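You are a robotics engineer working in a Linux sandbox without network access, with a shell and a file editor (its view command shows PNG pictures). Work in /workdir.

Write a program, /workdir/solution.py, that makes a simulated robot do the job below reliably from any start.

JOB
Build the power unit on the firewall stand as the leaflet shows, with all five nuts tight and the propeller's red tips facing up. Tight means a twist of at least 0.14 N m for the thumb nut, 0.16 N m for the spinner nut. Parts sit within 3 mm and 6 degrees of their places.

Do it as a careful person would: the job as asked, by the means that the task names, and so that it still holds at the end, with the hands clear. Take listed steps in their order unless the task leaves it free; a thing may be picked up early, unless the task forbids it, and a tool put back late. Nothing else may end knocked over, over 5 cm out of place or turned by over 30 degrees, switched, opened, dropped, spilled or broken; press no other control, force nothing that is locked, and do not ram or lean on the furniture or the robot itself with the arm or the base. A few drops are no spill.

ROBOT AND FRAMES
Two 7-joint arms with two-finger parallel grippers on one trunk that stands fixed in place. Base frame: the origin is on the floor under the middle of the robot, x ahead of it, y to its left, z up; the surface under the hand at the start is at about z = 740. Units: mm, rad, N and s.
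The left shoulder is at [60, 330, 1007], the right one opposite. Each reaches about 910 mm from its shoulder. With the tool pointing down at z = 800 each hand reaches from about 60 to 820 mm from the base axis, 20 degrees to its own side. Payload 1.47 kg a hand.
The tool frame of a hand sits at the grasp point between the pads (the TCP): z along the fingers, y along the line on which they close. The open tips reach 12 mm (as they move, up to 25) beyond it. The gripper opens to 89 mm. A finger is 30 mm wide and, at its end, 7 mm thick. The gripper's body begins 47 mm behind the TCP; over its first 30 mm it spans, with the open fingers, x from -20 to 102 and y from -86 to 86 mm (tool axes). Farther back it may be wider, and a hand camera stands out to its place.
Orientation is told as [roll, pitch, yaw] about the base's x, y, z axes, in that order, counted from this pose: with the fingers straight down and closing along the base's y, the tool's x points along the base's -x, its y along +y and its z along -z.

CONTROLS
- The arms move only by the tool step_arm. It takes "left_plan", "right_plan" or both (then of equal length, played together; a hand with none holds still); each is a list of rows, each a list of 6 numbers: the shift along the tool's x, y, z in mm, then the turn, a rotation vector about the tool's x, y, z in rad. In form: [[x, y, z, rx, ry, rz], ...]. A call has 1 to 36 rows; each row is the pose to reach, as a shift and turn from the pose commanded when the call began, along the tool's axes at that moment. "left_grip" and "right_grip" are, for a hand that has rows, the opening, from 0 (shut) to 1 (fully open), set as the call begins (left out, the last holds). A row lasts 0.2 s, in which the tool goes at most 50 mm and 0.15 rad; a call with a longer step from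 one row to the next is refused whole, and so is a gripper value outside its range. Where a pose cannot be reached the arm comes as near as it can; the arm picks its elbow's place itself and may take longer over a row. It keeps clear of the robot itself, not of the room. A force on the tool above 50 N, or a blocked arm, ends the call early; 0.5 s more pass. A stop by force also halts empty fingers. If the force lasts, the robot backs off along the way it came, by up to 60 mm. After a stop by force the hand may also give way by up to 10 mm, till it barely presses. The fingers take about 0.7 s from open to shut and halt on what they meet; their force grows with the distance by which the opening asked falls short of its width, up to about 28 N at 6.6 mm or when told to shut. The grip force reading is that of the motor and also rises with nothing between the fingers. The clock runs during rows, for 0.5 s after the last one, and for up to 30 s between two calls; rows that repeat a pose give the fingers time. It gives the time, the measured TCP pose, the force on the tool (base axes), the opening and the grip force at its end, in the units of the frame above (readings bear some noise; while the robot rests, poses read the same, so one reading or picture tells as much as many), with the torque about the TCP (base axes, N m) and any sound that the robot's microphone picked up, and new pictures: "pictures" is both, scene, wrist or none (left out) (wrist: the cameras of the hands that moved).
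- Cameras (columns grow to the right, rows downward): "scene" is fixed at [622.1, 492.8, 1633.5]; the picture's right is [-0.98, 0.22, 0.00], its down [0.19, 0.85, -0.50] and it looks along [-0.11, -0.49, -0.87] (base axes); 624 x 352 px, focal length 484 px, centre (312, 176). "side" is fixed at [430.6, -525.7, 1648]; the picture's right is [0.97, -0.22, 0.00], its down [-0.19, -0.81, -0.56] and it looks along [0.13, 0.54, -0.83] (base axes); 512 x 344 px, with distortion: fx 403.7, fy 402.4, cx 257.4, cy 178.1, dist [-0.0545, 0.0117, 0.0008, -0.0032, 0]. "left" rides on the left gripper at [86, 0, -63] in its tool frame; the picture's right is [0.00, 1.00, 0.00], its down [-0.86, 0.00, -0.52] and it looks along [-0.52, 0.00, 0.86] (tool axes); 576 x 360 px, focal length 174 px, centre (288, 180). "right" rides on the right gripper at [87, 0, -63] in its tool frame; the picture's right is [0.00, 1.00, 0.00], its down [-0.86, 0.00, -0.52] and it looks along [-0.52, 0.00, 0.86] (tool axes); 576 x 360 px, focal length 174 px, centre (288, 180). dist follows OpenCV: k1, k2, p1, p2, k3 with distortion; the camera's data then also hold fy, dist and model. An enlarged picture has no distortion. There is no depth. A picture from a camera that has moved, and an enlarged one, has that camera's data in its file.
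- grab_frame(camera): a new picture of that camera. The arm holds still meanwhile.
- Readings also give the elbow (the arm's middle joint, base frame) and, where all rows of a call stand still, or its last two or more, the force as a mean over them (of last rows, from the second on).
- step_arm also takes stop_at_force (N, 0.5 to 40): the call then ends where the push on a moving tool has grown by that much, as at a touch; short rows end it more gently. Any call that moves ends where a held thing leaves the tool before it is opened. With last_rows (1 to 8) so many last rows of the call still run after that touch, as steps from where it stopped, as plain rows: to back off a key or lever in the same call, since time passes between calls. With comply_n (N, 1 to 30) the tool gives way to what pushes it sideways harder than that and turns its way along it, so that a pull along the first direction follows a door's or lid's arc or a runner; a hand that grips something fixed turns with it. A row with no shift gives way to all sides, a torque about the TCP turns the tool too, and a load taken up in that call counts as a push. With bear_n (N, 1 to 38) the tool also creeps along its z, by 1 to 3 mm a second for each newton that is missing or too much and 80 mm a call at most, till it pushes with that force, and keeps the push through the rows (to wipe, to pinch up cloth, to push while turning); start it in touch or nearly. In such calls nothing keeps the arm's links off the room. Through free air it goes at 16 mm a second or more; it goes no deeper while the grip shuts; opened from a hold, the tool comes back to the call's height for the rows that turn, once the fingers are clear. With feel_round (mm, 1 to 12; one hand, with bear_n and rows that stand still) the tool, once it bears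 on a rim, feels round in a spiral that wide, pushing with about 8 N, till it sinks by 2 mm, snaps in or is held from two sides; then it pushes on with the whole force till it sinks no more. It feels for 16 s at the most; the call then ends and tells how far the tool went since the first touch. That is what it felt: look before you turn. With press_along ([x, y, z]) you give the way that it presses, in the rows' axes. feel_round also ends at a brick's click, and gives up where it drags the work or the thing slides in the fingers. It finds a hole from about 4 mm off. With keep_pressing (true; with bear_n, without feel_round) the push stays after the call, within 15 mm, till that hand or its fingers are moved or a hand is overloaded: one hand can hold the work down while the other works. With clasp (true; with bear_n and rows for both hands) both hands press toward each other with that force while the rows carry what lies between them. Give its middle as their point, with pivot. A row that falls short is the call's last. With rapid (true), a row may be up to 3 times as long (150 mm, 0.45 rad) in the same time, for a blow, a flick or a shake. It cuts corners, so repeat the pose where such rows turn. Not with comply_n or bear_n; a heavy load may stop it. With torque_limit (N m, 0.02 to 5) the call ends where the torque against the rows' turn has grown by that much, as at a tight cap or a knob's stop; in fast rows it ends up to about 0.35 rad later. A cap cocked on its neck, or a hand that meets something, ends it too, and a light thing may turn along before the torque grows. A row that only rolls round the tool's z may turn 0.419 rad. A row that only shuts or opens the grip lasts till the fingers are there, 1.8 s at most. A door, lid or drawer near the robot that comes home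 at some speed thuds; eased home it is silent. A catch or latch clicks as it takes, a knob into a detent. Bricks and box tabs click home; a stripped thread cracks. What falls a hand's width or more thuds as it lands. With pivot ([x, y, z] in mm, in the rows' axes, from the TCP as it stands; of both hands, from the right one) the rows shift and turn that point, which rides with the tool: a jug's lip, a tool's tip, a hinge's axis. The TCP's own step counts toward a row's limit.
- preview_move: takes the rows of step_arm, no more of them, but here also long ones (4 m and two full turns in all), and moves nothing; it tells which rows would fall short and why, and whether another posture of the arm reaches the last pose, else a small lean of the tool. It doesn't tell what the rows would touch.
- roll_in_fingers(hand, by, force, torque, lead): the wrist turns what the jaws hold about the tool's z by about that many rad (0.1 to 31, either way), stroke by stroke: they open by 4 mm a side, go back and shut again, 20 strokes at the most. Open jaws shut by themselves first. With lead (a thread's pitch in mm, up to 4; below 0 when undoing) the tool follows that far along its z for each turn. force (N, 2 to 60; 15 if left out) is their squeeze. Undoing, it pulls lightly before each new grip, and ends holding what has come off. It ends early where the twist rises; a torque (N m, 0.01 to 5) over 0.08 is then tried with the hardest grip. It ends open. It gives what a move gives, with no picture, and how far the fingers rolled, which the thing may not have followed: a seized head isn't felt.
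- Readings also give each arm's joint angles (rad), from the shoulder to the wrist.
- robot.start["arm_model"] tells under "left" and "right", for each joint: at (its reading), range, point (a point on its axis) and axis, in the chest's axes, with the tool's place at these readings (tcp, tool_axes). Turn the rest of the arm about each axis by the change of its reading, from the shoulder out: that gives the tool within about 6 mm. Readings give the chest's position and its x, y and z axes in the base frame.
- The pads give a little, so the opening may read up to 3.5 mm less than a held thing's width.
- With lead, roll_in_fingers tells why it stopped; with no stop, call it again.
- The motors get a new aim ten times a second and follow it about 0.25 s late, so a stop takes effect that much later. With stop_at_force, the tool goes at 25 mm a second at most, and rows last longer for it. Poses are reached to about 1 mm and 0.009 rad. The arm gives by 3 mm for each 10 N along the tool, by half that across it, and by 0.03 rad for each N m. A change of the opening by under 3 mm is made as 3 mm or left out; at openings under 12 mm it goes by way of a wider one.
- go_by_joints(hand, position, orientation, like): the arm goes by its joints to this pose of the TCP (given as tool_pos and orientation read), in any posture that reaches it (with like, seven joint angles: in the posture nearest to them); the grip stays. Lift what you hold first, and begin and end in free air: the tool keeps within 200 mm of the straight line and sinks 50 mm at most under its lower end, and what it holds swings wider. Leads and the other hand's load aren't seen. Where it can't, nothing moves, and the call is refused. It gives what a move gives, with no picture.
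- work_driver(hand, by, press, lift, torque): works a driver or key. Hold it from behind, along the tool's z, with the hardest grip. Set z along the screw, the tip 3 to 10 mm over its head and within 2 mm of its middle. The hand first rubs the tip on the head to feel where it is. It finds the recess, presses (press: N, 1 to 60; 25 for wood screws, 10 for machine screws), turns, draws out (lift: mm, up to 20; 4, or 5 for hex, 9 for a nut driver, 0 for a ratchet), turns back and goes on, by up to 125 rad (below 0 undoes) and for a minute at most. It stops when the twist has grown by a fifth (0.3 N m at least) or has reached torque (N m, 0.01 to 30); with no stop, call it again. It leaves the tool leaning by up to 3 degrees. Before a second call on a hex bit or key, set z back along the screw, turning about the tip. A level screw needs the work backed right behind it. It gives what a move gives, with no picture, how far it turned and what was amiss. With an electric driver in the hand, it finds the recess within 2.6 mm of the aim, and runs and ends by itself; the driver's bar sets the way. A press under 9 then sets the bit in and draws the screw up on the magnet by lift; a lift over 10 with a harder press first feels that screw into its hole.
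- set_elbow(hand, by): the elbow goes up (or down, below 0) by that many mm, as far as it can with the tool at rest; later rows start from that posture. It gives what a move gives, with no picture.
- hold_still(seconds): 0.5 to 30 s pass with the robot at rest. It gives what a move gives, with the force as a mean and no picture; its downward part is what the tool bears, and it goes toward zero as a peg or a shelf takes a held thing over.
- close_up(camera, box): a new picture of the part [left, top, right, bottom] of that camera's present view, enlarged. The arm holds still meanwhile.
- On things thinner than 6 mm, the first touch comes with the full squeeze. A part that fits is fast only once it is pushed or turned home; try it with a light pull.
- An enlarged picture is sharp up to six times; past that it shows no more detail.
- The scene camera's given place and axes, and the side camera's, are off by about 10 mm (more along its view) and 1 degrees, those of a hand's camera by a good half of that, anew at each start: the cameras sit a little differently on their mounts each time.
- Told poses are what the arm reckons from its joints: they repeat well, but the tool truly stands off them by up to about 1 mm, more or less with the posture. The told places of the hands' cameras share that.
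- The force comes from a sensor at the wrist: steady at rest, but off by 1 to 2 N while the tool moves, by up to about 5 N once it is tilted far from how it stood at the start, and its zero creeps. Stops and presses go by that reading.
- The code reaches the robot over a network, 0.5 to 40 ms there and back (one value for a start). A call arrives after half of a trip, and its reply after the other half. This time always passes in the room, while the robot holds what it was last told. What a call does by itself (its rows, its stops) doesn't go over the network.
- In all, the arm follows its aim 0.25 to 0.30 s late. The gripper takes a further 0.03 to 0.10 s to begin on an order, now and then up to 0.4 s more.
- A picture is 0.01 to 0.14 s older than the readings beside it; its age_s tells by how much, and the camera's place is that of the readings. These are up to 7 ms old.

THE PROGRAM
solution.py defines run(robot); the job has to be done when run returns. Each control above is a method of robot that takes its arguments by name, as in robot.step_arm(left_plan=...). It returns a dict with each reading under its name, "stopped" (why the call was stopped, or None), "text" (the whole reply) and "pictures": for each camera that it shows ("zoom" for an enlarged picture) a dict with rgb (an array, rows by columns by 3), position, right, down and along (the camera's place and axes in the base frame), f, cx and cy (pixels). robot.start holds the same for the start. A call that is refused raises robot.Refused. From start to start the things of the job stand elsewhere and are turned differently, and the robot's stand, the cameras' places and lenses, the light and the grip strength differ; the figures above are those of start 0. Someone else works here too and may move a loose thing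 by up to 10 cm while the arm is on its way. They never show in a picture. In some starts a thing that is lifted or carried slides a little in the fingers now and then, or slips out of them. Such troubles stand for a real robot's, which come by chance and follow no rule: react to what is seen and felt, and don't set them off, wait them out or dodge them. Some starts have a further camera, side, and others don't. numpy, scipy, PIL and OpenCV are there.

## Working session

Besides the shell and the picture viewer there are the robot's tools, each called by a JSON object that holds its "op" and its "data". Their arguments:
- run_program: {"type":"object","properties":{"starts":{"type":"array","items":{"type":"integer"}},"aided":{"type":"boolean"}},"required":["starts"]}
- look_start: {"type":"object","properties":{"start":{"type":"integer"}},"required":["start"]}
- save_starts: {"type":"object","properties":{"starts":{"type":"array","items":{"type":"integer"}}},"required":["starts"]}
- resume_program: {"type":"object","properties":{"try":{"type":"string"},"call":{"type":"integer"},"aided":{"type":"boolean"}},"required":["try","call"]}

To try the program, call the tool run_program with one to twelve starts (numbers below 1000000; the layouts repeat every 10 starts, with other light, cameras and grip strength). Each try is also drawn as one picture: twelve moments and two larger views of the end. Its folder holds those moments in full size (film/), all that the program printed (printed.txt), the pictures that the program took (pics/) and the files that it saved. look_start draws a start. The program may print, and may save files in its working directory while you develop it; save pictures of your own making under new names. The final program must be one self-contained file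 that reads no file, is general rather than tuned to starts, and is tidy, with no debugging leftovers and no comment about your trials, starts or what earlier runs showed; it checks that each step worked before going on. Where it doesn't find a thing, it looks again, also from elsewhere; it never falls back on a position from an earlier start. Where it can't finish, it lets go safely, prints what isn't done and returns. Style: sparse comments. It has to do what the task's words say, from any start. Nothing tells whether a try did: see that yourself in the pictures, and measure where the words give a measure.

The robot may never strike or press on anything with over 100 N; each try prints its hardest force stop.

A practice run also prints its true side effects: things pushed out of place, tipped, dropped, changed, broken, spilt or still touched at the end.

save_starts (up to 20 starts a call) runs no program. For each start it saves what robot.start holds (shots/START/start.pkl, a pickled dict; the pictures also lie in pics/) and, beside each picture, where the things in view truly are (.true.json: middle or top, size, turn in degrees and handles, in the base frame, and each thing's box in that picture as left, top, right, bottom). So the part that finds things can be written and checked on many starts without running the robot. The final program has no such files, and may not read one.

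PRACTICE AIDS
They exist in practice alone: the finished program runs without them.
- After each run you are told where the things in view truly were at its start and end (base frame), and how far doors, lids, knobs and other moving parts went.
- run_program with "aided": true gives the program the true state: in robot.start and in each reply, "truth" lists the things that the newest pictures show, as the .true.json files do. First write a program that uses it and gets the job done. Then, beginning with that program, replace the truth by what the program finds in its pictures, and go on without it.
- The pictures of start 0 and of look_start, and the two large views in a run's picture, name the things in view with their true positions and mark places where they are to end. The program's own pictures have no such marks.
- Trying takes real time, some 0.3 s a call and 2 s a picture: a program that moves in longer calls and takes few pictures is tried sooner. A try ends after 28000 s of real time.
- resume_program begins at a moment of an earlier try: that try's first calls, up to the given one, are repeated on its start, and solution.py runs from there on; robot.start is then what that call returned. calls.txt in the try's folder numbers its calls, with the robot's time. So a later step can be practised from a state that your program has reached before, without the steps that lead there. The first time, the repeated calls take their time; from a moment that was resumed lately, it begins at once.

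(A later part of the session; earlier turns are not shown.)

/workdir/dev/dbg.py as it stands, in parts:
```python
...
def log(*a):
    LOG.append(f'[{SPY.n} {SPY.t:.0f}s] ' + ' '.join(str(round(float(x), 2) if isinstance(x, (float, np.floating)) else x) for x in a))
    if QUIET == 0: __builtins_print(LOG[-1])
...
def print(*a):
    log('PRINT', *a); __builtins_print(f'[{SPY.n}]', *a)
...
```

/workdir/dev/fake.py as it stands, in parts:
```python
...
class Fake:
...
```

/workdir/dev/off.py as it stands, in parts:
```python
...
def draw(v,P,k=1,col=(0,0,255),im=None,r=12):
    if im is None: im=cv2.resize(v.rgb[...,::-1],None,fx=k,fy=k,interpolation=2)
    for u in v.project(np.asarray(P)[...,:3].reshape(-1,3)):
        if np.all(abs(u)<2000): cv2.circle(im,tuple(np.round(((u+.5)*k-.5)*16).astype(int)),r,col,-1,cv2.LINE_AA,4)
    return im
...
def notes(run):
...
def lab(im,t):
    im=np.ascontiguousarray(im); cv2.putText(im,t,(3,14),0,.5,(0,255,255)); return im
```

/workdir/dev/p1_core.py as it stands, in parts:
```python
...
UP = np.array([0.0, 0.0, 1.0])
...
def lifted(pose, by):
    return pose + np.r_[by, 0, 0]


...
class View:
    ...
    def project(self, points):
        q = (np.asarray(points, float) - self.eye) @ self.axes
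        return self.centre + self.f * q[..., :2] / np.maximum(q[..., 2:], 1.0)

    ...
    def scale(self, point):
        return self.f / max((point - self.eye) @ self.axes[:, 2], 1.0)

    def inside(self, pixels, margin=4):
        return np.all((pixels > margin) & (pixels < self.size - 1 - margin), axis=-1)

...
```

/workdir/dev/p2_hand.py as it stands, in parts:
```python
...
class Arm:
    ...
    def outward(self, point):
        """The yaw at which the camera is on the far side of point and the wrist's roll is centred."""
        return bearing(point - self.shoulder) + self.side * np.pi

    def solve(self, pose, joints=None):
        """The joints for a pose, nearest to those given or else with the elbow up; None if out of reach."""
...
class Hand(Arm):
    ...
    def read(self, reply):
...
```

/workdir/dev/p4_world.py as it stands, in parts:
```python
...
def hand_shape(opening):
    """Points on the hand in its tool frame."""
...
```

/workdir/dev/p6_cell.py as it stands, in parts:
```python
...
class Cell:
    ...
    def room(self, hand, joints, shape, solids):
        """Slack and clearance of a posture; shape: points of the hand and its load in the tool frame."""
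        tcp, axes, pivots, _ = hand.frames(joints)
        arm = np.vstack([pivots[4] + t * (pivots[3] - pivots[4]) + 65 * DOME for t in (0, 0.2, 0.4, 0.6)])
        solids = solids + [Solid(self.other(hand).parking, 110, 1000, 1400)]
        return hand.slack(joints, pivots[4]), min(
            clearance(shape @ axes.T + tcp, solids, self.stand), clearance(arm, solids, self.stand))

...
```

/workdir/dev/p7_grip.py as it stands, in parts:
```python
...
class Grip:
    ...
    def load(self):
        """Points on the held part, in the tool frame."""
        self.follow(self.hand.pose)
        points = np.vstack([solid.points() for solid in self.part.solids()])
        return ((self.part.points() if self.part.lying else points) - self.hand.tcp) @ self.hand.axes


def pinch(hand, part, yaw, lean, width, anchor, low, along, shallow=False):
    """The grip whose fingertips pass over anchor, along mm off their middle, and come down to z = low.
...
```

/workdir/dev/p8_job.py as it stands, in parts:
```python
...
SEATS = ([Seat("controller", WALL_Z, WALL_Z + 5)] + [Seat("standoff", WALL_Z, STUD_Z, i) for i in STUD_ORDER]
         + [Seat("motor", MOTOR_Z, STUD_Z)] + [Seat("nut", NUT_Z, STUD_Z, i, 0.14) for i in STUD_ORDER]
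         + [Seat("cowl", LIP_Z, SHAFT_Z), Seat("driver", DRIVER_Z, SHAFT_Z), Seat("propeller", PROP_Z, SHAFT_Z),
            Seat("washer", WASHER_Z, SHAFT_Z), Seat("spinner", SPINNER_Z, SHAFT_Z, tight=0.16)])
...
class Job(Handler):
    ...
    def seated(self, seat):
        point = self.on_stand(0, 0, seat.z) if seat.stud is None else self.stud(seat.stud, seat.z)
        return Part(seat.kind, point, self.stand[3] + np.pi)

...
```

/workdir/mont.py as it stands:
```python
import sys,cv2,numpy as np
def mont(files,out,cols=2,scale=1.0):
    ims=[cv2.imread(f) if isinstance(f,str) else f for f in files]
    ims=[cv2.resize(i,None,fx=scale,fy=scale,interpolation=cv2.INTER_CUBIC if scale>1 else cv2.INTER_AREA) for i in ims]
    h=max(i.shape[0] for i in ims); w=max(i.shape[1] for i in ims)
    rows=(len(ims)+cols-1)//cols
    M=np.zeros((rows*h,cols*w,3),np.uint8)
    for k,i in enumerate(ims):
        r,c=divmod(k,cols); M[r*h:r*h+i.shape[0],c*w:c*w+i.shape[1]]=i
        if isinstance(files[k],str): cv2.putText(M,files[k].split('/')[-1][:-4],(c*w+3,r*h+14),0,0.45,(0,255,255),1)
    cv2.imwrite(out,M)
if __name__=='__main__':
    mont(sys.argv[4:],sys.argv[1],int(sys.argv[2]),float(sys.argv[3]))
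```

```bash
cd /workdir/runs; sed -n '/386 626s/,+75p' 012_start52/log.txt | cut -c1-170 | awk 'NR<6 || NR>45'; echo; sed -n '/404 658s/,+70p' 012_start56/log.txt | cut -c1-170 | awk 'NR<4 || NR>40';  echo; sed -n '/304 399s/,+70p' 012_start50/log.txt | cut -c1-170 | awk 'NR<4 || NR>30'
```

```text
[386 626s] stroke right [781.06 -51.71 854.78  -1.78   0.7 ] (0.7, -8, 13, np.float64(4.417389482020277))
[393 637s]   st 0.84 0.19 [-0.1  0.5  0. ] 18.4 [-0.19  0.3   0.12] -0.23 
[396 643s]   st 0.84 0.19 [-0.2 -1.1 -0. ] 18.4 [-0.49  0.16  0.22] -0.21 
[399 648s]   st 0.84 0.19 [ 0.1 -0.1  0. ] 18.4 [-0.67 -0.05  0.02] -0.21 
[402 654s]   st 0.84 0.19 [ 0.1  0.9 -0. ] 18.4 [-0.68  0.06  0.02] -0.2 
[525 892s]   st 0.84 0.19 [-11.8  -5.1   0. ] 13.9 [-3.7  -0.11  0.72] 0.13 
[526 893s] PRINT thumb nut on stud 4: it is not between the fingers
[565 918s] survey 8 of 8 boar89(576,0,740) rest81(598,-274,740) prop91(598,-275,762) cowl69(735,248,740) wash96(551,-95,756) nut93(456,-157,740) driv89(672,-149,740) nutL
[570 938s] seen nut right [ 452.41 -155.17  771.13    2.79    0.5 ] [-0.58  1.04  0.  ] 0.77 ERR [1.1 0.3 0. ] t0
[573 942s] shut 18.9 27.6 [ 0.2 -0.8  0. ]
[577 948s] held nut [-0.32 -0.06 -0.18] 0.4 0.59 ERR [-0.1  0.5  0. ] t1
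[580 952s]   down [0.15 0.41] [ 0.2 -0.7  0. ] 12.02 True
[581 960s]   feel [-1.75 -0.59] [ 1.2 -0.3  0.2] 12.13  it sank and bears again, or is held from two sides; the commanded pose is now t
[583 961s] held nut [ 0.07 -0.02  0.04] 1.72 0.6 ERR [ 0.6  0.2 -0.2] t1
[586 965s]   down [0.3  0.08] [ 0.2 -0.6  0.2] 11.89 True
[587 971s]   feel [-1.7  -0.02] [ 1.6 -0.1 -0.1] 11.91  it sank and bears again, or is held from two sides; the commanded pose is now t
[589 973s] held nut [-0.07  0.09 -0.04] 1.38 0.61 ERR [0.  0.6 0.5] t1
[591 976s]   down [0.1  0.16] [ 0.  -0.8  0. ] 12.0 True
[592 983s]   feel [-1.5  -0.34] [ 1.2 -0.1 -0.1] 11.71  it sank and bears again, or is held from two sides; the commanded pose is now t
[593 984s] PRINT thumb nut on stud 4: it would not go on
[600 995s] set down nut [445.08 -38.27 771.02   4.54   0.5 ] None
[638 1017s] survey 8 of 8 boar87(575,-0,740) rest79(598,-274,740) prop91(598,-274,762) cowl69(735,248,740) wash96(551,-96,756) nut94(446,-36,740) driv89(672,-149,740) nut
[643 1034s] seen nut right [445.43 -39.89 771.13   4.54   0.5 ] [-0.9   0.39 -0.  ] 0.83 ERR [-0.3  0.4  0. ] t0
[646 1038s] shut 18.4 27.6 [ 0.3 -0.6 -0.8]
[650 1044s] held nut [0.36 0.   0.19] 0.29 0.61 ERR [-0.   0.1 -0.2] t0
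[653 1048s]   down [-0.08  0.02] [ 0.1 -1.   0.1] 11.89 True
[654 1055s]   feel [-1.58 -0.48] [ 1.1 -0.7  0.2] 11.82  it sank and bears again, or is held from two sides; the commanded pose is now t
[656 1056s] held nut [-0.31  0.01 -0.18] 1.32 0.59 ERR [ 0.3 -0.1 -0.2] t1
[659 1060s]   down [-0.15  0.18] [ 0.  -0.9  0.1] 11.62 True
[660 1068s]   feel [-2.15 -0.52] [ 1.2 -0.1 -0.2] 11.71  it sank and bears again, or is held from two sides; the commanded pose is now t
[662 1069s] held nut [0.09 0.28 0.05] 1.2 0.59 ERR [-0.4  0.3 -0.4] t1
[664 1072s]   down [0.2  0.13] [-0.2 -0.9 -0.2] 11.61 True
[665 1079s]   feel [-1.6  -0.77] [ 1.1 -0.8  0.1] 11.72  it sank and bears again, or is held from two sides; the commanded pose is now t
[666 1080s] PRINT thumb nut on stud 4: it would not go on
[673 1090s] set down nut [444.76 -38.43 770.27   4.54   0.5 ] None
[711 1114s] survey 8 of 8 boar89(576,0,740) rest78(598,-274,740) prop89(598,-274,762) cowl68(734,248,740) wash95(551,-96,756) nut94(447,-35,740) nutL89(635,64,750) driv89

[404 658s] stroke right [779.12 -51.83 854.78  -1.78   0.7 ] (0.7, -8, 13, np.float64(4.418811309792606))
[411 669s]   st 0.84 0.19 [3.3 1.  0. ] 18.4 [-0.14  0.03  0.42] -0.24 
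[414 675s]   st 0.84 0.19 [2.5 0.7 0. ] 18.4 [-0.21 -0.65 -0.28] -0.24 
[528 894s]   st 0.84 0.19 [-0.2  0.   0. ] 18.4 [-2.31 -0.54 -0.08] 0.1 
[531 899s]   st 0.84 0.19 [-0.3 -0.5  0. ] 18.4 [-2.09 -0.94  0.02] 0.1 
[534 904s]   st 0.84 0.19 [-0.4 -0.1 -0. ] 18.4 [-2.17 -0.3  -0.08] 0.11 
[537 910s]   st 0.84 0.19 [-0.2 -1.   0. ] 18.4 [-2.54 -0.59  0.12] 0.13 
[540 916s]   st 0.84 0.19 [ 2.3  1.  -0. ] 18.4 [-2.42 -0.61 -0.08] 0.13 
[543 921s]   st 0.84 0.19 [-0.7 -0.8  0. ] 18.4 [-2.6  -0.69 -0.58] 0.14 
[546 927s]   st 0.84 0.19 [ 0.1 -0.2  0. ] 18.4 [-2.35 -0.63  0.02] 0.15 
[549 933s]   st 0.84 0.19 [ 0.5 -0.1  0. ] 18.4 [-3.26 -1.01  0.62] 0.16 
[552 938s]   st 0.84 0.19 [ 3.   0.8 -0. ] 18.4 [-2.4  -0.51  0.02] 0.17 
[555 944s]   st 0.8 0.19 [-4.3  0.3  0. ] 0.0 [-4.3  -2.08  7.22] 0.23 stopped in row 8 (right hand): the force on the tool passed its limit 
[556 945s] PRINT thumb nut on stud 4: the hand was held up
[595 970s] survey 7 of 8 boar86(576,1,740) rest78(662,-285,740) prop85(662,-285,762) cowl68(732,242,740) wash95(552,-95,756) nut95(432,34,740) nut94(425,-105,740) driv88(
[645 1007s] survey 7 of 8 boar86(575,1,740) rest81(659,-285,740) prop88(660,-285,762) cowl72(732,243,740) wash98(550,-96,756) nut95(423,-105,740) nut95(430,34,740) driv88
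[645 1007s] stroke right [779.12 -51.83 854.78  -1.78   0.7 ] (0.7, -8, 13, np.float64(4.418811309792606))
[651 1037s]   st 0.84 0.19 [-10.4  -4.    0. ] 0.0 [ 0.46 -0.27  0.42] -0.23 
[652 1038s] PRINT thumb nut on stud 4: it is not between the fingers
[691 1064s] survey 7 of 8 boar91(576,1,740) rest79(662,-285,740) prop84(661,-285,762) cowl70(732,242,740) nut96(431,32,740) wash95(552,-96,756) nut94(425,-105,740) driv88
[741 1102s] survey 7 of 8 boar91(575,1,740) rest79(661,-285,740) prop86(660,-285,762) cowl71(732,243,740) wash97(550,-95,756) nut96(430,32,740) nut95(423,-105,740) driv89
[741 1102s] stroke right [779.12 -51.83 854.78  -1.78   0.7 ] (0.7, -8, 13, np.float64(4.418811309792606))
[747 1130s]   st 0.84 0.19 [-11.6  -5.    0. ] 0.0 [ 0.16 -0.47  0.02] -0.23 
[748 1131s] PRINT thumb nut on stud 4: it is not between the fingers
[787 1155s] survey 7 of 8 boar90(576,1,740) rest79(662,-285,740) prop84(662,-285,762) cowl70(732,242,740) nut95(431,32,740) wash95(552,-95,756) nut93(425,-105,740) driv89
[837 1192s] survey 7 of 8 boar90(575,1,740) rest79(661,-285,740) prop87(660,-285,762) cowl71(732,243,740) wash97(550,-96,756) nut95(423,-105,740) nut95(429,32,740) driv89
[837 1192s] stroke right [779.12 -51.83 854.78  -1.78   0.7 ] (0.7, -8, 13, np.float64(4.418811309792606))
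[843 1224s]   st 0.84 0.19 [-10.6  -4.7   0. ] 14.1 [ 0.26 -0.27 -0.58] -0.21 
[844 1224s] PRINT thumb nut on stud 4: it is not between the fingers
[844 1224s] PRINT Stopped, as thumb nut on stud 4 did not work out. Not done: thumb nut on stud 4, thumb nut on stud 2, thumb nut on stud 3, cowl, driver, propeller, wash
[847 1229s] real 2869.26

[304 399s] stroke left [724.46  48.16 855.1    2.53   0.6 ] (0.6, -7, 17, np.float64(4.409085711144568))
[311 413s]   st 1.12 0.19 [ 6.5  0.5 -0. ] 18.3 [-0.52  0.22  0.  ] 0.43 
[314 421s]   st 1.12 0.19 [ 4.  0. -0.] 20.0 [-0.34 -0.22  0.3 ] 0.47 
[398 607s]   st 1.12 0.19 [-2.4  2.6  0. ] 19.7 [-0.1  -1.12 -0.4 ] 0.83 
[401 613s]   st 1.12 0.19 [ 1.9 -0.5  0. ] 18.3 [-0.91 -0.93 -0.5 ] 0.84 
[404 620s]   st 1.12 0.19 [-2.3  1.4  0. ] 19.7 [-0.36 -1.79 -0.8 ] 0.87 
[407 627s]   st 1.12 0.19 [ 1.2 -0.3 -0. ] 19.1 [-0.87 -1.1  -0.4 ] 0.87 
[410 634s]   st 1.11 0.19 [ 0.4  0.2 -0. ] 18.8 [-0.87 -1.48 -0.3 ] 0.89 
[413 639s]   st 0.67 0.19 [ 1.2 -0.9  0. ] 18.8 [-1.03 -1.33 -0.2 ] 0.83 stopped in row 7 (left hand): the torque grew by the amount asked; the
[416 645s]   st 0.73 0.19 [-2.7  0.3  0. ] 18.8 [-0.53  0.37  0.4 ] 0.85 stopped in row 8 (left hand): the torque grew by the amount asked; the
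[419 652s]   st 0.98 0.19 [-3.8 -0.2  0. ] 20.0 [ 0.46 -0.8  -0.4 ] 0.88 
[422 657s]   st 0.0 0.19 [ 1.3 -1.2  0. ] 19.1 [ 0.57 -1.45  0.  ] 0.35 stopped in row 2 (left hand): the torque grew by the amount asked; the
[425 661s]   st 0.04 0.19 [ 2.2 -2.9 -0. ] 19.7 [-0.88 -0.72 -0.3 ] 0.4 stopped in row 3 (left hand): the torque grew by the amount asked; the
[428 668s]   st 0.97 0.19 [-4.6  6.3  0. ] 0.0 [-0.94  0.71  0.3 ] 0.87 
[429 669s] PRINT thumb nut on stud 1: it is not between the fingers
[468 694s] survey 8 of 9 boar88(525,2,740) rest75(630,-274,740) prop80(630,-274,762) cowl75(696,183,740) nut94(361,-30,740) wash93(501,-94,756) nut92(391,132,740) nutL86(
[518 730s] survey 9 of 9 boar88(524,1,740) rest78(628,-274,740) prop83(629,-274,762) cowl75(695,183,740) wash96(500,-96,756) nut96(390,132,740) nut94(360,-30,740) nutL88(
[523 755s] seen nut right [389.76 131.47 770.62   3.49   0.35] [0.83 0.21 0.  ] 0.3 ERR [-0.3  1.3  0. ] t0
[523 755s] PRINT thumb nut on stud 1: it is no longer where it was seen
[561 778s] survey 8 of 9 boar88(524,1,740) rest76(629,-274,740) prop80(629,-274,762) cowl75(696,182,740) nut94(360,-30,740) nut92(390,132,740) wash92(500,-95,756) nutL86(
[611 814s] survey 8 of 9 boar88(525,2,740) rest76(630,-274,740) prop82(630,-273,762) cowl75(697,183,740) wash96(501,-95,756) nut94(391,132,740) nut94(361,-30,740) nutL86(
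[616 838s] seen nut left [392.13 132.55 769.48   3.49   0.2 ] [ 0.36 -0.28  0.  ] 0.9 ERR [-1.4  0.4 -0. ] t0
[619 842s] shut 20.0 27.4 [-0.2 -0.6  0.7]
[624 848s] held nut [-0.15 -0.12 -0.03] 0.17 0.76 ERR [-1.2  0.5 24.7] t0
[626 852s]   down [ 0.39 -0.16] [-0.3 -0.5  0.5] 11.9 True
[627 866s]   feel [-3.51 -0.76] [-0.1  0.   0.4] 8.09 it sank and bears again, or is held from two sides; the commanded pose is now th
[628 868s]   down [-3.61 -1.26] [0.  0.  0.8] 8.19 True
[630 870s] stroke left [724.46  48.16 855.1    2.53   0.6 ] (0.6, -7, 17, np.float64(4.409085711144568))
[637 882s]   st 0.0 0.19 [ 1.4 -2.3  0. ] 19.1 [0.34 0.54 0.4 ] 0.05 stopped in row 3 (left hand): the torque grew by the amount asked; the
[640 887s]   st 0.76 0.19 [1.3 1.5 0. ] 18.8 [-0.12  1.55 -0.1 ] 0.43 stopped in row 8 (left hand): the torque grew by the amount asked; the
[643 892s]   st 0.74 0.19 [2.3 1.1 0. ] 19.1 [ 0.28  0.95 -0.6 ] 0.46 stopped in row 8 (left hand): the torque grew by the amount asked; the
[645 894s] tight after 0.24 [0. 0. 0.] [732.  43. 830.] y85 
[647 899s]   st 0.97 0.24 [-1.2  3.9  0. ] 18.3 [-0.56  0.41  0.  ] 0.52 
[649 902s] ladder [False] [732.  43. 830.] y85 
[656 912s] seen nut right [361.37 -30.37 769.48   3.14   0.2 ] [-0.17  0.02  0.  ] 0.72 ERR [0.3 1.2 0. ] t0
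[659 917s] shut 19.7 27.9 [-0.2  0.5  0. ]
[663 922s] held nut [-0.58 -1.52 -0.12] 0.11 0.67 ERR [-0.2  1.3 -0.8] t1
[666 926s]   down [0.42 0.38] [-0.3  0.3  0.3] 12.41 True
[667 933s]   feel [-0.28 -0.12] [-0.2  0.1 -0.1] 3.8  it sank and bears again, or is held from two sides; the commanded pose is now t
[668 935s]   down [-0.18  0.08] [0.3 0.5 0.8] 3.68 True
[670 937s] stroke right [732.55 -48.63 854.62  -1.55   0.35] (0.35, -1, 13, np.float64(4.413549322401093))
[677 951s]   st 0.84 0.19 [4.2 0.6 0. ] 18.3 [-0.4   0.13  0.58] -0.23 
[680 957s]   st 0.84 0.19 [ 0.7 -2.4  0. ] 18.3 [ 0.36  0.29 -0.12] -0.22 
[683 962s]   st 0.84 0.19 [ 2.9 -0.1  0. ] 18.3 [0.   0.38 0.48] -0.23 
```

```bash
cd /workdir/dev; cat > t_s3.py <<'EOF'
exec(open("off.py").read()); exec(open("fake.py").read())
job=Job(Fake(0))
G=((0,0),(0,7),(0,-7),(0.1,-7),(0.2,-8),(0.28,-9),(0.35,-10),(0.42,-11),(0.5,-11.5),(0.6,-12),(0.7,-12.5),(0.8,-13))
def runs(ok):
    best=(0,0); n=0
    for i,o in enumerate(ok):
        n=n+1 if o else 0
        if n>best[0]: best=(n,i-n+1)
    return best
for st in ((690,0),(690,-50),(740,0),(690,-150))[int(sys.argv[1])::2]:
  job.stand=np.r_[st,0,0.]
  for idx in (6,7):
    seat=SEATS[idx]; job.built=[job.seated(s) for s in SEATS[:idx+1]]; nut=job.built[-1]
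    solids=job.solids(nut); shape=hand_shape(2*nut.radius+6)
    for hand in job.hands:
      out=[]
      for lean,along in G:
        yaws=hand.outward(nut.foot)+np.arange(2.8,-2.8,-0.07)
        poses=[pinch(hand,nut,y,lean,19.6,nut.foot,825.5,along)[0].start for y in yaws]
        R=[];q=None
        for p in poses:
            q=hand.solve(lifted(p,3*UP),q); R.append((0,0) if q is None else job.room(hand,q,shape,solids))
        R=np.array(R)
        a=[runs((R[:,0]>s)&(R[:,1]>c)) for s,c in((8,4.3),(4,2.2))]
        if a[1][0]>3: out.append(f'{lean}/{along}:{a[0][0]},{a[1][0]}@{yaws[a[1][1]]:.1f}')
      print(st,seat,hand.name,'  '.join(out),flush=True)
EOF
export OMP_NUM_THREADS=1; (python3 t_s3.py 0 > /tmp/a.txt &  python3 t_s3.py 1 > /tmp/b.txt; wait); cat /tmp/a.txt /tmp/b.txt
```

```text
(690, 0) thumb nut on stud 1 right 0.28/-9:11,14@-2.1  0.35/-10:0,16@-1.9
(690, 0) thumb nut on stud 1 left 0.2/-8:9,11@3.8  0.28/-9:9,11@3.9  0.35/-10:4,13@2.3  0.42/-11:5,14@2.4  0.5/-11.5:6,16@2.5  0.6/-12:9,17@2.5  0.7/-12.5:16,17@2.5  0.8/-13:13,14@2.3
(690, 0) thumb nut on stud 4 right 0.2/-8:9,11@-3.1  0.28/-9:9,11@-1.5  0.35/-10:4,13@-1.5  0.42/-11:5,14@-1.5  0.5/-11.5:6,16@-1.4  0.6/-12:9,17@-1.4  0.7/-12.5:17,18@-1.4  0.8/-13:15,16@-1.4
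(690, 0) thumb nut on stud 4 left 0.28/-9:11,14@3.1  0.35/-10:0,16@2.9
(740, 0) thumb nut on stud 1 right 
(740, 0) thumb nut on stud 1 left 0.42/-11:5,6@2.3  0.5/-11.5:7,9@2.4  0.6/-12:8,12@2.6  0.7/-12.5:13,14@2.6  0.8/-13:11,12@2.5
(740, 0) thumb nut on stud 4 right 0.42/-11:5,6@-2.0  0.5/-11.5:7,9@-1.9  0.6/-12:8,12@-1.8  0.7/-12.5:12,14@-1.7  0.8/-13:13,13@-1.7
(740, 0) thumb nut on stud 4 left 
(690, -50) thumb nut on stud 1 right 0.2/-8:15,18@-2.0  0.28/-9:18,20@-1.7  0.35/-10:1,17@-1.8  0.7/-12.5:3,5@-3.7  0.8/-13:4,5@-3.7
(690, -50) thumb nut on stud 1 left 0.28/-9:3,7@2.3  0.35/-10:4,10@2.3  0.42/-11:5,11@2.3  0.5/-11.5:6,14@2.5  0.6/-12:8,16@2.5  0.7/-12.5:16,17@2.6  0.8/-13:12,13@2.3
(690, -50) thumb nut on stud 4 right 0/7:0,12@-3.2  0/-7:0,13@-0.1  0.1/-7:16,19@-2.9  0.2/-8:16,18@-3.1  0.28/-9:14,16@-3.2  0.35/-10:4,15@-1.3  0.42/-11:5,16@-1.3  0.5/-11.5:6,17@-1.3  0.6/-12:9,18@-1.3  0.7/-12.5:17,18@-1.4  0.8/-13:16,17@-1.4
(690, -50) thumb nut on stud 4 left 0.35/-10:0,4@2.7
(690, -150) thumb nut on stud 1 right 0/0:0,31@-1.3  0/7:18,22@-1.6  0/-7:10,12@-4.8  0.1/-7:28,30@-1.4  0.2/-8:23,26@-1.5  0.28/-9:18,21@-1.6  0.35/-10:4,17@-1.8  0.42/-11:5,7@-3.9  0.5/-11.5:7,7@-3.9  0.6/-12:8,9@-3.7  0.7/-12.5:8,10@-3.7  0.8/-13:8,10@-3.7
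(690, -150) thumb nut on stud 1 left 0.5/-11.5:7,8@2.4  0.6/-12:8,11@2.5  0.7/-12.5:13,15@2.6  0.8/-13:11,12@2.4
(690, -150) thumb nut on stud 4 right 0/0:29,31@-2.9  0/7:27,31@-0.1  0/-7:35,42@-2.5  0.1/-7:29,29@-2.9  0.2/-8:23,25@-3.1  0.28/-9:19,21@-3.2  0.35/-10:4,17@-1.2  0.42/-11:5,17@-1.3  0.5/-11.5:6,18@-1.3  0.6/-12:8,18@-1.3  0.7/-12.5:17,19@-1.3  0.8/-13:17,18@-1.4
(690, -150) thumb nut on stud 4 left 
```

```bash
cd /workdir/dev; cat t_force.py; cat > t_tq.py <<'EOF'
import pickle,sys,numpy as np
np.set_printoptions(precision=3,suppress=True,linewidth=170)
C=pickle.load(open(f'/workdir/runs/{sys.argv[1]}/calls.pkl','rb'))
for i,(name,k,r) in enumerate(C):
    if 'torque_limit' in k and r['stopped']:
        h='left' if 'left_plan' in k else 'right'
        r2=C[i+1][2]
        print(i+1,h,k['torque_limit'],'tq',np.array(r[h+'_ft_torque'])-r2[h+'_ft_torque'],'F',np.array(r[h+'_force'])-r2[h+'_force'],r[h+'_opening'],r[h+'_grip_force'],'ori',r[h+'_orientation'],r['stopped'][:20] if i%50 else r['stopped'])
EOF
python3 t_tq.py 012_start53; python3 - <<'EOF'
import pickle
C=pickle.load(open('/workdir/runs/012_start53/calls.pkl','rb'))
for n,k,r in C:
    if 'torque_limit' in k and r['stopped']: print(r['text']); break
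EOF
```

```text
import pickle,numpy as np,sys
np.set_printoptions(precision=2,suppress=True,linewidth=200)
for run in sys.argv[2:]:
    C=pickle.load(open(f'/workdir/runs/{run}/calls.pkl','rb')); k=0
    print(run)
    for i,(n,a,r) in enumerate(C):
        for h in('left','right'):
            if (h+'_plan' in a or a.get('hand')==h) and h+'_force' in r:
                F,T=np.array(r[h+'_force']),np.array(r[h+'_ft_torque'])
                if np.linalg.norm(T)>float(sys.argv[1]) or 'blocked' in (r['stopped'] or '') or 'sound' in r['text']:
                    k+=1
                    if k<7: print(' ',i+1,n[:4],h,r[h+'_tool_pos'],r[h+'_orientation'],F,T,r[h+'_opening'],(r['stopped'] or '')[:50],[l for l in r['text'].split('\n') if 'sound' in l])
    print('  n',k)
375 right 0.19 tq [-0.04  0.01 -0.12] F [-0.4  1.1  0.2] 18.4 23.6 ori [-0.003, 0.206, -2.468] stopped in row 6 (ri
381 right 0.19 tq [-0.02 -0.07 -0.04] F [-1.5  0.   1.2] 18.4 23.6 ori [0.0, 0.202, -2.216] stopped in row 5 (ri
384 right 0.19 tq [-0.06  0.01 -0.05] F [-0.8  1.9  0.2] 18.4 23.7 ori [0.0, 0.203, -2.269] stopped in row 5 (ri
387 right 0.19 tq [-0.04  0.05 -0.01] F [0.  1.  0.2] 18.4 24.2 ori [-0.002, 0.202, -2.471] stopped in row 7 (ri
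391 right 0.24 tq [0.06 0.03 0.09] F [-0.4  0.4  0.3] 18.9 24.4 ori [0.003, 0.201, -2.506] stopped in row 7 (ri
470 right 0.19 tq [-0.02  0.06 -0.01] F [-0.2  0.   0.4] 18.4 23.4 ori [-0.002, 0.344, -2.288] stopped in row 9 (ri
509 right 0.19 tq [ 0.13  0.   -0.03] F [-0.7 -0.5  0. ] 18.4 24.2 ori [-0.002, 0.347, -2.356] stopped in row 9 (ri
551 right 0.19 tq [ 0.01  0.01 -0.16] F [-1.   0.9 -0.3] 18.4 24.1 ori [-0.003, 0.347, -1.805] stopped in row 6 (right hand): the torque grew by the amount asked; the commanded pose is now the measured one
554 right 0.19 tq [ 0.08 -0.05  0.05] F [-0.8  0.4  0.1] 18.9 24.0 ori [0.005, 0.352, -1.937] stopped in row 7 (ri
557 right 0.19 tq [-0.01  0.01  0.02] F [-0.4  0.3  0. ] 19.2 23.7 ori [-0.002, 0.357, -1.998] stopped in row 7 (ri
561 right 0.24 tq [0.04 0.03 0.06] F [-0.5  1.1  0. ] 19.2 23.6 ori [0.005, 0.352, -1.986] stopped in row 7 (ri
652 right 0.19 tq [-0.03 -0.04 -0.16] F [-0.6  0.2  0.2] 18.4 23.8 ori [-0.002, -0.002, 2.578] stopped in row 8 (ri
655 right 0.19 tq [-0.02 -0.05 -0.16] F [-0.1  0.5  0. ] 18.4 23.5 ori [0.002, 0.002, -3.023] stopped in row 3 (ri
658 right 0.19 tq [-0.03  0.03 -0.19] F [-0.5  0.3  0.6] 18.4 24.1 ori [-0.003, 0.0, -3.094] stopped in row 4 (ri
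662 right 0.24 tq [ 0.07 -0.06  0.02] F [-0.3  0.3  0. ] 18.4 23.9 ori [0.0, 0.002, 3.114] stopped in row 5 (ri
665 right 0.3 tq [-0.06  0.02  0.17] F [0.5 0.1 0.1] 18.9 23.0 ori [0.0, 0.002, 3.053] stopped in row 5 (ri
754 right 0.19 tq [ 0.09  0.05 -0.11] F [ 0.  -0.7  0. ] 18.4 23.9 ori [0.0, -0.002, -1.824] stopped in row 5 (ri
757 right 0.19 tq [ 0.01  0.   -0.14] F [-0.6 -0.1  1. ] 18.4 23.9 ori [0.003, 0.002, -1.906] stopped in row 7 (ri
760 right 0.19 tq [-0.02 -0.04 -0.15] F [0.8 0.4 0.2] 18.4 23.9 ori [0.002, 0.002, -1.978] stopped in row 7 (ri
764 right 0.24 tq [-0.1  -0.15  0.05] F [-0.4 -0.4  0.5] 18.9 24.3 ori [-0.004, -0.004, -2.052] stopped in row 8 (ri
955 right 0.21000000000000002 tq [-0.03 -0.02 -0.21] F [ 0.3 -0.1  0. ] 25.7 23.4 ori [-0.002, -0.002, 2.593] stopped in row 17 (r
958 right 0.21000000000000002 tq [ 0.04  0.07 -0.07] F [0.5 0.2 0.1] 26.9 23.6 ori [0.002, -0.002, -1.665] stopped in row 3 (ri
961 right 0.21000000000000002 tq [ 0.04 -0.06  0.01] F [0.5 0.4 0.2] 25.7 23.8 ori [0.003, -0.002, -1.636] stopped in row 3 (ri
965 right 0.24 tq [ 0.04  0.01 -0.03] F [ 0.3 -0.4 -0.2] 25.7 23.7 ori [-0.003, 0.005, -1.607] stopped in row 3 (ri
968 right 0.3 tq [-0.02 -0.04  0.  ] F [0.  0.4 0. ] 25.7 22.9 ori [-0.002, -0.002, -1.612] stopped in row 3 (ri
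971 right 0.38 tq [ 0.02 -0.07 -0.03] F [-0.1  1.1  0. ] 25.7 23.7 ori [0.005, 0.004, -1.628] stopped in row 3 (ri
time_s: 634.8
left_tool_pos: [390.1, 389.2, 1026.7]
left_orientation: [0.002, -0.005, -2.962]
left_force: [0.2, 0.0, 0.2]
left_ft_torque: [0.0, 0.02, 0.01]
left_opening: 32.0
left_grip_force: 0.0
left_joint angles: [-0.171, -0.483, -0.007, 2.325, 0.0, 1.307, 0.003]
left_elbow: [-28.9, 315.1, 1291.0]
right_tool_pos: [730.1, -8.6, 856.1]
right_orientation: [-0.003, 0.206, -2.468]
right_force: [-0.7, 1.3, 0.1]
right_ft_torque: [-0.11, -0.01, -0.11]
right_opening: 18.4
right_grip_force: 23.6
right_joint angles: [0.457, 0.972, -0.049, 0.953, 0.108, 1.019, -0.288]
right_elbow: [305.0, -211.9, 1129.0]
right joints allow a turn about the tool's z of: [3.491, -2.967]
chest position: [-0.2, -0.1, 1007.0]
chest axes: [[1.0, 0.0, 0.0], [0.0, 1.0, 0.0], [0.0, 0.0, 1.0]]
stopped in row 6 (right hand): the torque grew by the amount asked; the commanded pose is now the measured one
```

```bash
cd /workdir/runs; grep -n -E "slip|PRINT" 011_start*/log.txt 012_start57/log.txt | cut -c1-220 | head -40; grep -n -B6 -A12 "slip" 012_start57/log.txt | cut -c1-260 | head -60
```

```text
011_start40/log.txt:127:[628 1000s] PRINT thumb nut on stud 4: row 1 steps farther than a row can; nothing moved
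011_start40/log.txt:129:[629 1001s] PRINT thumb nut on stud 4: the arm was held up
011_start40/log.txt:137:[737 1116s] PRINT thumb nut on stud 4: it is not on its thread
011_start40/log.txt:139:[738 1117s] PRINT thumb nut on stud 4: the arm was held up
011_start40/log.txt:140:[738 1117s] PRINT Traceback (most recent call last):
011_start41/log.txt:7:[88 117s] PRINT making room: it found no way there; nothing moved
011_start41/log.txt:13:[142 180s] PRINT controller: the part slipped
011_start41/log.txt:18:[192 240s] PRINT controller: the part slipped
011_start41/log.txt:44:[328 419s] PRINT standoff on stud 3: it is no longer where it was seen
011_start41/log.txt:113:[671 951s] PRINT thumb nut on stud 1: it is not on its thread
011_start41/log.txt:115:[672 953s] PRINT thumb nut on stud 1: the arm was held up
011_start41/log.txt:166:[933 1374s] PRINT thumb nut on stud 1: row 1 steps farther than a row can; nothing moved
011_start41/log.txt:168:[934 1375s] PRINT thumb nut on stud 1: the arm was held up
011_start41/log.txt:169:[934 1375s] PRINT Traceback (most recent call last):
011_start42/log.txt:163:[648 1034s] PRINT thumb nut on stud 1: it is not on its thread
011_start42/log.txt:188:[759 1194s] PRINT thumb nut on stud 1: it is not on its thread
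011_start42/log.txt:209:[858 1335s] PRINT thumb nut on stud 1: it is not on its thread
011_start42/log.txt:230:[957 1476s] PRINT thumb nut on stud 1: it is not on its thread
011_start42/log.txt:231:[957 1476s] PRINT Traceback (most recent call last):
011_start43/log.txt:139:[518 977s] PRINT thumb nut on stud 1: it does not get tight
011_start43/log.txt:232:[832 1624s] PRINT thumb nut on stud 1: it does not get tight
011_start43/log.txt:234:[833 1625s] PRINT thumb nut on stud 1: the arm was held up
011_start43/log.txt:327:[1147 2271s] PRINT thumb nut on stud 1: it does not get tight
011_start43/log.txt:328:[1147 2271s] PRINT Traceback (most recent call last):
011_start44/log.txt:93:[450 674s] PRINT thumb nut on stud 4: it is not on its thread
011_start44/log.txt:122:[597 902s] PRINT thumb nut on stud 4: it is not on its thread
011_start44/log.txt:137:[678 1019s] PRINT thumb nut on stud 4: it is not on its thread
011_start44/log.txt:152:[759 1134s] PRINT thumb nut on stud 4: it is not on its thread
011_start44/log.txt:153:[759 1134s] PRINT Traceback (most recent call last):
011_start45/log.txt:143:[515 943s] PRINT thumb nut on stud 1: it does not get tight
011_start45/log.txt:189:[760 1297s] PRINT thumb nut on stud 4: row 1 steps farther than a row can; nothing moved
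011_start45/log.txt:191:[761 1299s] PRINT thumb nut on stud 4: the arm was held up
011_start45/log.txt:214:[866 1459s] PRINT thumb nut on stud 4: row 1 steps farther than a row can; nothing moved
011_start45/log.txt:216:[867 1461s] PRINT thumb nut on stud 4: the arm was held up
011_start45/log.txt:217:[867 1461s] PRINT Traceback (most recent call last):
011_start46/log.txt:237:[1198 1822s] PRINT spinner nut: it found no way there; nothing moved
011_start46/log.txt:289:[1855 2589s] PRINT Traceback (most recent call last):
011_start47/log.txt:129:[476 897s] PRINT thumb nut on stud 1: it does not get tight
011_start47/log.txt:213:[764 1484s] PRINT thumb nut on stud 1: row 1 steps farther than a row can; nothing moved
011_start47/log.txt:215:[765 1485s] PRINT thumb nut on stud 1: the arm was held up
233-[817 1553s]   down [ 0.04 -0.5 ] [0.5 0.3 1.7] -0.1 False
234-[820 1554s] sits driver [-3.87  4.   -0.  ] -0.0 0.49 ERR [ 0.  -1.1  0. ] t0
235-[823 1557s] sits driver [ 0.54 -0.21 -0.  ] -0.0 0.52 ERR [ 0.  -1.1  0. ] t0
236-[829 1563s] seen propeller right [ 627.45 -324.98  790.4     3.14    0.2 ] [-0.   -0.32 -0.  ] 0.53 ERR [-1.1 -0.8  0. ] t0 y-0
237-[832 1567s] shut 24.1 21.1 [-0.6 -0.3  0.3]
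238-[835 1572s] travel: short stopped (right hand): the held thing left the tool; the commanded pose is now the measured one [684.8  -81.7  957.8   -3.14   0.2 ] [684.45 -51.56 955.4    3.14   0.2 ]
239:[835 1572s] PRINT propeller: the part slipped
240-[875 1592s] survey 2 of 3 rest92(633,-325,740) boar89(532,-33,740) wash96(502,-129,756) spinL72(523,-248,758)
241-[925 1625s] survey 3 of 3 rest93(630,-325,740) boar89(530,-34,740) prop62(693,-153,762) wash96(501,-129,756) spinL77(522,-249,758)
242-[925 1625s] PRINT propeller: no hand can get to it
243-[963 1660s] survey 2 of 3 rest92(633,-325,740) boar90(532,-33,740) wash96(502,-129,756) spinL76(523,-248,758)
244-[1013 1696s] survey 3 of 3 rest93(631,-325,740) boar90(530,-34,740) prop57(694,-153,762) wash96(501,-129,756) spinL78(522,-249,758)
245-[1013 1696s] PRINT propeller: no hand can get to it
246-[1051 1730s] survey 2 of 3 rest92(633,-325,740) boar90(530,-36,740) wash96(503,-129,756) spinL73(524,-248,758)
247-[1101 1759s] survey 3 of 3 rest93(631,-325,740) boar90(530,-34,740) prop58(693,-153,762) wash96(501,-129,756) spinL77(522,-249,758)
248-[1101 1759s] PRINT propeller: no hand can get to it
249-[1101 1759s] PRINT Stopped, as propeller did not work out. Not done: propeller, washer, spinner nut.
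250-[1103 1774s] real 4127.12
```

```bash
cd /workdir/runs; cat > /tmp/sc.py <<'EOF'
import glob,re,collections
import numpy as np
S=collections.defaultdict(list)
for f in sorted(glob.glob('/workdir/runs/01[12]_*/log.txt')):
    for l in open(f):
        if ' survey ' in l:
            for k,s,p in re.findall(r'([a-zL]+)(\d+)\(([^)]*)\)',l): S[k].append((int(s),f.split('/')[3],p))
            break
for k,v in S.items():
    v.sort(); print(k,len(v),v[:4],np.percentile([x[0] for x in v],[10,50,90]))
EOF
python3 /tmp/sc.py; grep -h " survey " 012_start50/log.txt 012_start58/log.txt | cut -c1-420
```

```text
boar 20 [(85, '012_start53', '524,-50,740'), (85, '012_start56', '576,1,740'), (88, '011_start41', '518,-87,740'), (88, '012_start51', '518,-86,740')] [87.7 89.  90.1]
rest 20 [(73, '012_start50', '630,-275,740'), (74, '011_start42', '598,-274,740'), (75, '011_start43', '627,-339,740'), (75, '012_start58', '636,-351,740')] [74.9 79.  81. ]
cont 20 [(78, '011_start43', '439,120,740'), (81, '012_start53', '439,121,740'), (86, '011_start40', '532,209,740'), (86, '012_start54', '472,193,740')] [85.5 88.  92.1]
prop 20 [(79, '012_start53', '631,-339,762'), (80, '011_start43', '629,-339,762'), (80, '012_start50', '629,-274,762'), (83, '011_start48', '637,-351,762')] [80.  85.5 89. ]
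moto 20 [(60, '012_start50', '747,-180,740'), (73, '012_start58', '692,-228,740'), (74, '011_start44', '669,-216,740'), (74, '011_start45', '669,-218,740')] [73.9 76.  78. ]
cowl 19 [(53, '012_start57', '704,212,740'), (58, '011_start48', '694,142,740'), (63, '011_start47', '705,214,740'), (64, '012_start58', '694,142,740')] [62. 72. 78.]
nut 74 [(89, '011_start44', '764,-227,740'), (89, '012_start51', '534,-68,748'), (89, '012_start54', '764,-226,740'), (90, '012_start55', '617,104,740')] [91. 93. 95.]
wash 20 [(92, '012_start50', '500,-95,756'), (93, '011_start41', '498,-184,756'), (93, '011_start44', '507,-175,756'), (94, '011_start40', '501,-98,756')] [93. 94. 96.]
stan 80 [(78, '011_start47', '511,259,740'), (82, '012_start55', '622,201,740'), (83, '011_start47', '480,135,740'), (83, '012_start55', '548,128,740')] [86. 92. 95.]
nutL 6 [(82, '011_start47', '511,97,750'), (85, '011_start40', '549,128,750'), (85, '011_start42', '636,65,750'), (86, '012_start57', '511,96,750')] [83.5 85.5 87.5]
driv 20 [(70, '012_start50', '739,-322,740'), (78, '012_start58', '722,-379,740'), (79, '011_start47', '714,101,740'), (82, '011_start40', '739,-325,740')] [78.9 87.  89. ]
spinL 19 [(64, '011_start41', '427,-170,758'), (64, '012_start54', '422,-146,758'), (66, '012_start51', '427,-170,758'), (68, '011_start49', '429,-337,758')] [65.6 72.  77.6]
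[79 75s] survey 14 of 15 boar89(524,1,740) rest73(630,-275,740) cont87(532,212,740) prop80(629,-274,762) cowl76(696,182,740) moto60(747,-180,740) nut93(442,-109,740) nut93(361,-30,740) nut93(390,132,740) wash92(500,-95,756) stan91(430,-51,740) stan89(446,-150,740) stan89(474,169,740) nutL87(549,131,750) stan87(588,-211,740) driv70(739,-322,740)
[129 136s] survey 15 of 15 boar89(525,2,740) rest73(631,-274,740) cont90(533,212,740) prop82(630,-274,762) cowl76(697,183,740) moto70(748,-178,740) wash96(501,-95,756) nut95(391,132,740) nut93(443,-108,740) nut93(362,-30,740) stan91(431,-50,740) stan89(474,170,740) stan89(589,-211,740) stan89(447,-149,740) nutL87(550,131,750) driv73(740,-322,740) spinL55(624,-164,758)
[248 307s] survey 11 of 11 boar89(524,1,740) rest72(629,-274,740) prop80(629,-274,762) cowl75(696,182,740) moto63(747,-180,740) nut93(442,-109,740) wash93(500,-95,756) nut93(360,-30,740) nut92(390,132,740) stan88(512,-186,740) nutL86(548,130,750) driv68(739,-322,740) spinL49(498,-96,774)
[468 694s] survey 8 of 9 boar88(525,2,740) rest75(630,-274,740) prop80(630,-274,762) cowl75(696,183,740) nut94(361,-30,740) wash93(501,-94,756) nut92(391,132,740) nutL86(549,131,750) driv68(740,-322,740) spinL49(499,-96,774)
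[518 730s] survey 9 of 9 boar88(524,1,740) rest78(628,-274,740) prop83(629,-274,762) cowl75(695,183,740) wash96(500,-96,756) nut96(390,132,740) nut94(360,-30,740) nutL88(549,131,750) driv73(739,-322,740) spinL55(622,-166,758) nutL50(654,192,750)
[561 778s] survey 8 of 9 boar88(524,1,740) rest76(629,-274,740) prop80(629,-274,762) cowl75(696,182,740) nut94(360,-30,740) nut92(390,132,740) wash92(500,-95,756) nutL86(548,131,750) driv68(739,-322,740) spinL49(497,-96,774)
[611 814s] survey 8 of 9 boar88(525,2,740) rest76(630,-274,740) prop82(630,-273,762) cowl75(697,183,740) wash96(501,-95,756) nut94(391,132,740) nut94(361,-30,740) nutL86(550,131,750) driv72(740,-322,740) spinL55(623,-165,758)
[990 1552s] survey 4 of 6 boar90(525,2,740) rest75(630,-274,740) prop81(630,-274,762) cowl75(697,183,740) wash93(501,-94,756) driv71(740,-322,740)
[1040 1588s] survey 5 of 6 boar90(524,1,740) rest78(628,-274,740) prop83(629,-274,762) cowl67(695,185,740) wash96(500,-95,756) driv71(739,-322,740) spinL53(613,-167,758)
[1078 1631s] survey 6 of 6 boar89(525,2,740) rest75(630,-274,740) prop80(630,-274,762) cowl76(696,183,740) wash93(501,-95,756) driv69(740,-321,740) spinL48(503,-99,774) nutL48(738,17,806)
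[1132 1690s] survey 5 of 6 boar90(525,2,740) rest75(630,-273,740) prop81(630,-273,762) cowl64(351,206,740) wash92(501,-94,756) driv69(740,-322,740) spinL49(498,-96,774)
[1182 1726s] survey 5 of 6 boar90(524,1,740) rest75(629,-274,740) prop83(629,-274,762) cowl76(350,208,740) wash97(500,-95,756) driv73(739,-322,740) spinL54(616,-168,758)
[79 74s] survey 15 of 15 boar89(526,-49,740) rest75(636,-351,740) cont89(539,130,740) prop84(635,-351,762) moto73(692,-228,740) cowl64(694,142,740) nut95(428,-22,740) wash94(501,-145,756) nut93(591,-194,740) nut92(416,-189,740) nut92(505,223,740) stan92(589,77,740) stan91(450,34,740) stan91(413,109,740) stan91(522,2,748) driv78(722,-379,740) spinL74(545,-251,758)
[818 1586s] survey 4 of 4 boar91(526,-49,740) rest79(636,-351,740) prop83(635,-351,762) wash94(501,-145,756) driv83(733,-381,740) spinL57(537,-249,758)
[952 1757s] survey 1 of 1 boar90(524,-50,740) rest88(635,-350,740) spinL71(389,-32,758)
```

```bash
cd /workdir/dev; cat t_find.py; cat data.py; cat > t_sp.py <<'EOF'
from off import *
ims=[]
for run,P,lo,hi in (('012_start50',(622,-164,752),0,140),('012_start58',(545,-251,752),0,830)):
    for d in notes(run):
        if d['tag']=='pano' and lo<=d['n']<=hi:
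            v=d['v']; u=v.project(np.array(P,float)); 
            if v.inside(u,5):
                k=v.scale(np.array(P,float)); h=int(45*k)
                im=cv2.getRectSubPix(v.rgb[...,::-1].copy(),(2*h,2*h),tuple(map(float,u)))
                ims.append(lab(cv2.resize(im,(240,240),interpolation=2),f"{run[-2:]} {d['n']} {k:.2f}"))
for d in notes('012_start50'):
    if d['tag']=='locate' and d['n']==523: ims.append(cv2.resize(draw(d['v'],d['pts'])[:,108:468],(240,240)))
mont(ims,'/tmp/m.png',6); print(len(ims))
EOF
python3 t_sp.py
```

```text
from data import *
import time
class C:
    def on_stand(self,x,y,z): return at_height(self.stand[:3]+rot_z(self.stand[3])@[x,y,0],z)
    def stud(self, index, z): return self.on_stand(*STUD_CIRCLE * heading(np.pi / 4 + index * np.pi / 2)[:2], z)
c=C()
def floor(p):
    l=(p-c.stand[:3])
    if np.hypot(*l[:2])<72: return WALL_Z
    if max(abs(l[:2]))<85: return PLATE_Z
    hs=[s.high for b in c.parts if b.kind=='board' for s in b.solids()[:2] if s.distance(at_height(p,741)[None])[0]<0]
    return max(hs+[TABLE])
def hidden(view,p):
    ray=p+np.outer(np.arange(3,200,3),unit(view.eye-p))
    S=[Solid(c.stand,81,0,WALL_Z)]+[s for q in c.parts if q.kind in('cowl','motor','controller','propeller') for s in q.solids()]
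    l=p-c.stand[:3]
    return clearance(ray,S,c.stand)<0 or l[0]<-465 or not -362<l[1]<330
def floors(kind,view,blob,h):
    if kind=='propeller': L=[762.]
    elif kind in('board','rest'): L=[TABLE]
    else: L=[z for z in (WALL_Z,756,PLATE_Z,748,TABLE) if abs(floor(view.on_level(view.project(blob),z+h))-z)<1][:1]
    return [z for z in L if not hidden(view,view.on_level(view.project(blob),z+h))]

for s in map(int,sys.argv[1:]) if sys.argv[1:] else SS:
    N,P=case(s); c.stand=N[0]['stand']; c.parts=[]; t0=time.time(); out=[]; ALL=[]
    for d in N: d['v'].eye=d['v'].eye+c.stand[:3]-d['stand'][:3]
    for kinds in (['board'],['cowl','motor','propeller','controller'],['nut','driver','washer','spinner','standoff']):
        F=[]
        for kind in kinds:
          for d in N:
            v=d['v']
            for b in v.blobs(MARKS[kind][0][0],BLOBS[kind][0],c.on_stand(-150,0,TABLE+MARKS[kind][0][1][:,2].mean()),400)[:25]:
                F+=[(sc,p,v) for sc,p in guesses(kind,v,b,floors)]
        F=[(sc-.1*(p.kind!='nut' and p.lying!=(p.kind=='spinner')),p,v) for sc,p,v in F]; F.sort(key=lambda f:-f[0]); ALL+=F
        for sc,p,v in F:
            if sum(q.kind==p.kind for q in c.parts)<(4 if p.kind in('nut','standoff') else 1) and (len(kinds)<5 or clearance(np.linspace(p.foot,p.middle,5),[x for q in c.parts if q.kind!='board' for x in q.solids()],c.stand)>3): c.parts.append(p); p.score=sc; p.view=v
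    ims=[]
    for p in c.parts:
        q=min(P,key=lambda q:apart(q.middle,p.middle)+5*(q.kind!=p.kind)); e=np.linalg.norm(q.middle-p.middle); ok=q.kind==p.kind and e<3.5+8*(s==24) and p.lying==q.lying
        riv=[(sc,r) for sc,r,_ in ALL if apart(r.middle,p.middle)<15 and (r.kind!=p.kind or r.lying!=p.lying or (p.kind=='spinner' and abs(wrap(r.yaw-p.yaw))>.5))][:1]
        out.append(f"{p.kind[:2]}{p.score*100:.0f}"+('L' if p.lying else '')+('' if ok else f"!{q.kind[:3]}{e:.0f}")+''.join(f"({r.kind[:2]}{sc*100:.0f}{'L'*int(r.lying)})" for sc,r in riv if sc>p.score-.12))
        if not ok or p.kind=='spinner' or p.kind=='cowl' and s<24:
            k=.6 if p.kind=='cowl' else 3; im=draw(p.view,placed(p.outline(p.view),p.foot,p.axes),k); ims.append(lab(cv2.getRectSubPix(im,(240,240),tuple(map(float,k*p.view.project(p.middle)))),f'{s} '+out[-1]))
    pickle.dump(ims,open(f'/tmp/f{s}.pkl','wb'))
    left=[(sc,r) for sc,r,_ in sorted(ALL,key=lambda f:-f[0]) if r.kind not in('board',) and all(apart(r.middle,q.middle)>q.radius+22 for q in P if q.kind!='board')][:2]
    print(s,' '.join(out),'| false',[f'{r.kind[:2]}{sc*100:.0f}'+'L'*int(r.lying)+str(np.round(r.middle-c.stand[:3])) for sc,r in left],round(time.time()-t0))
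from off import *
K = {'speed controller': 'controller', 'standoff': 'standoff', 'outrunner motor': 'motor', 'round cowl': 'cowl', 'propeller driver': 'driver', 'wooden propeller': 'propeller',
         'propeller washer': 'washer', 'thumb nut': 'nut', 'spinner nut': 'spinner', 'peg board': 'board'}
def true_parts(things):
    out = []
    for t in things:
        k = K.get(t['name'])
        if k is None or any(p.kind == k and apart(p.middle, t['centre']) < 3 for p in out): continue
        lying = t['tilt'] > 45
        yaw = np.radians(t['yaw'] + {'propeller': 90, 'board': 90, 'controller': -90}.get(k, 0))
        p = Part(k, at_height(t['centre'], t['foot_top_z'][0]), yaw, np.radians(t['tilt']) * lying); out.append(p)
        if lying: p.foot = np.array(t['centre']) - p.axes[:, 2] * p.height / 2
    return out
SS=[20,21,22,23,24,25,26,27,28,29,30,32]
def case(s):
    N=[d for d in notes(f'010_start{s}') if d['tag']=='pano']
    return N,true_parts(pickle.load(open(f'/workdir/runs/010_start{s}/truth.pkl','rb'))+truth(s))
14
```

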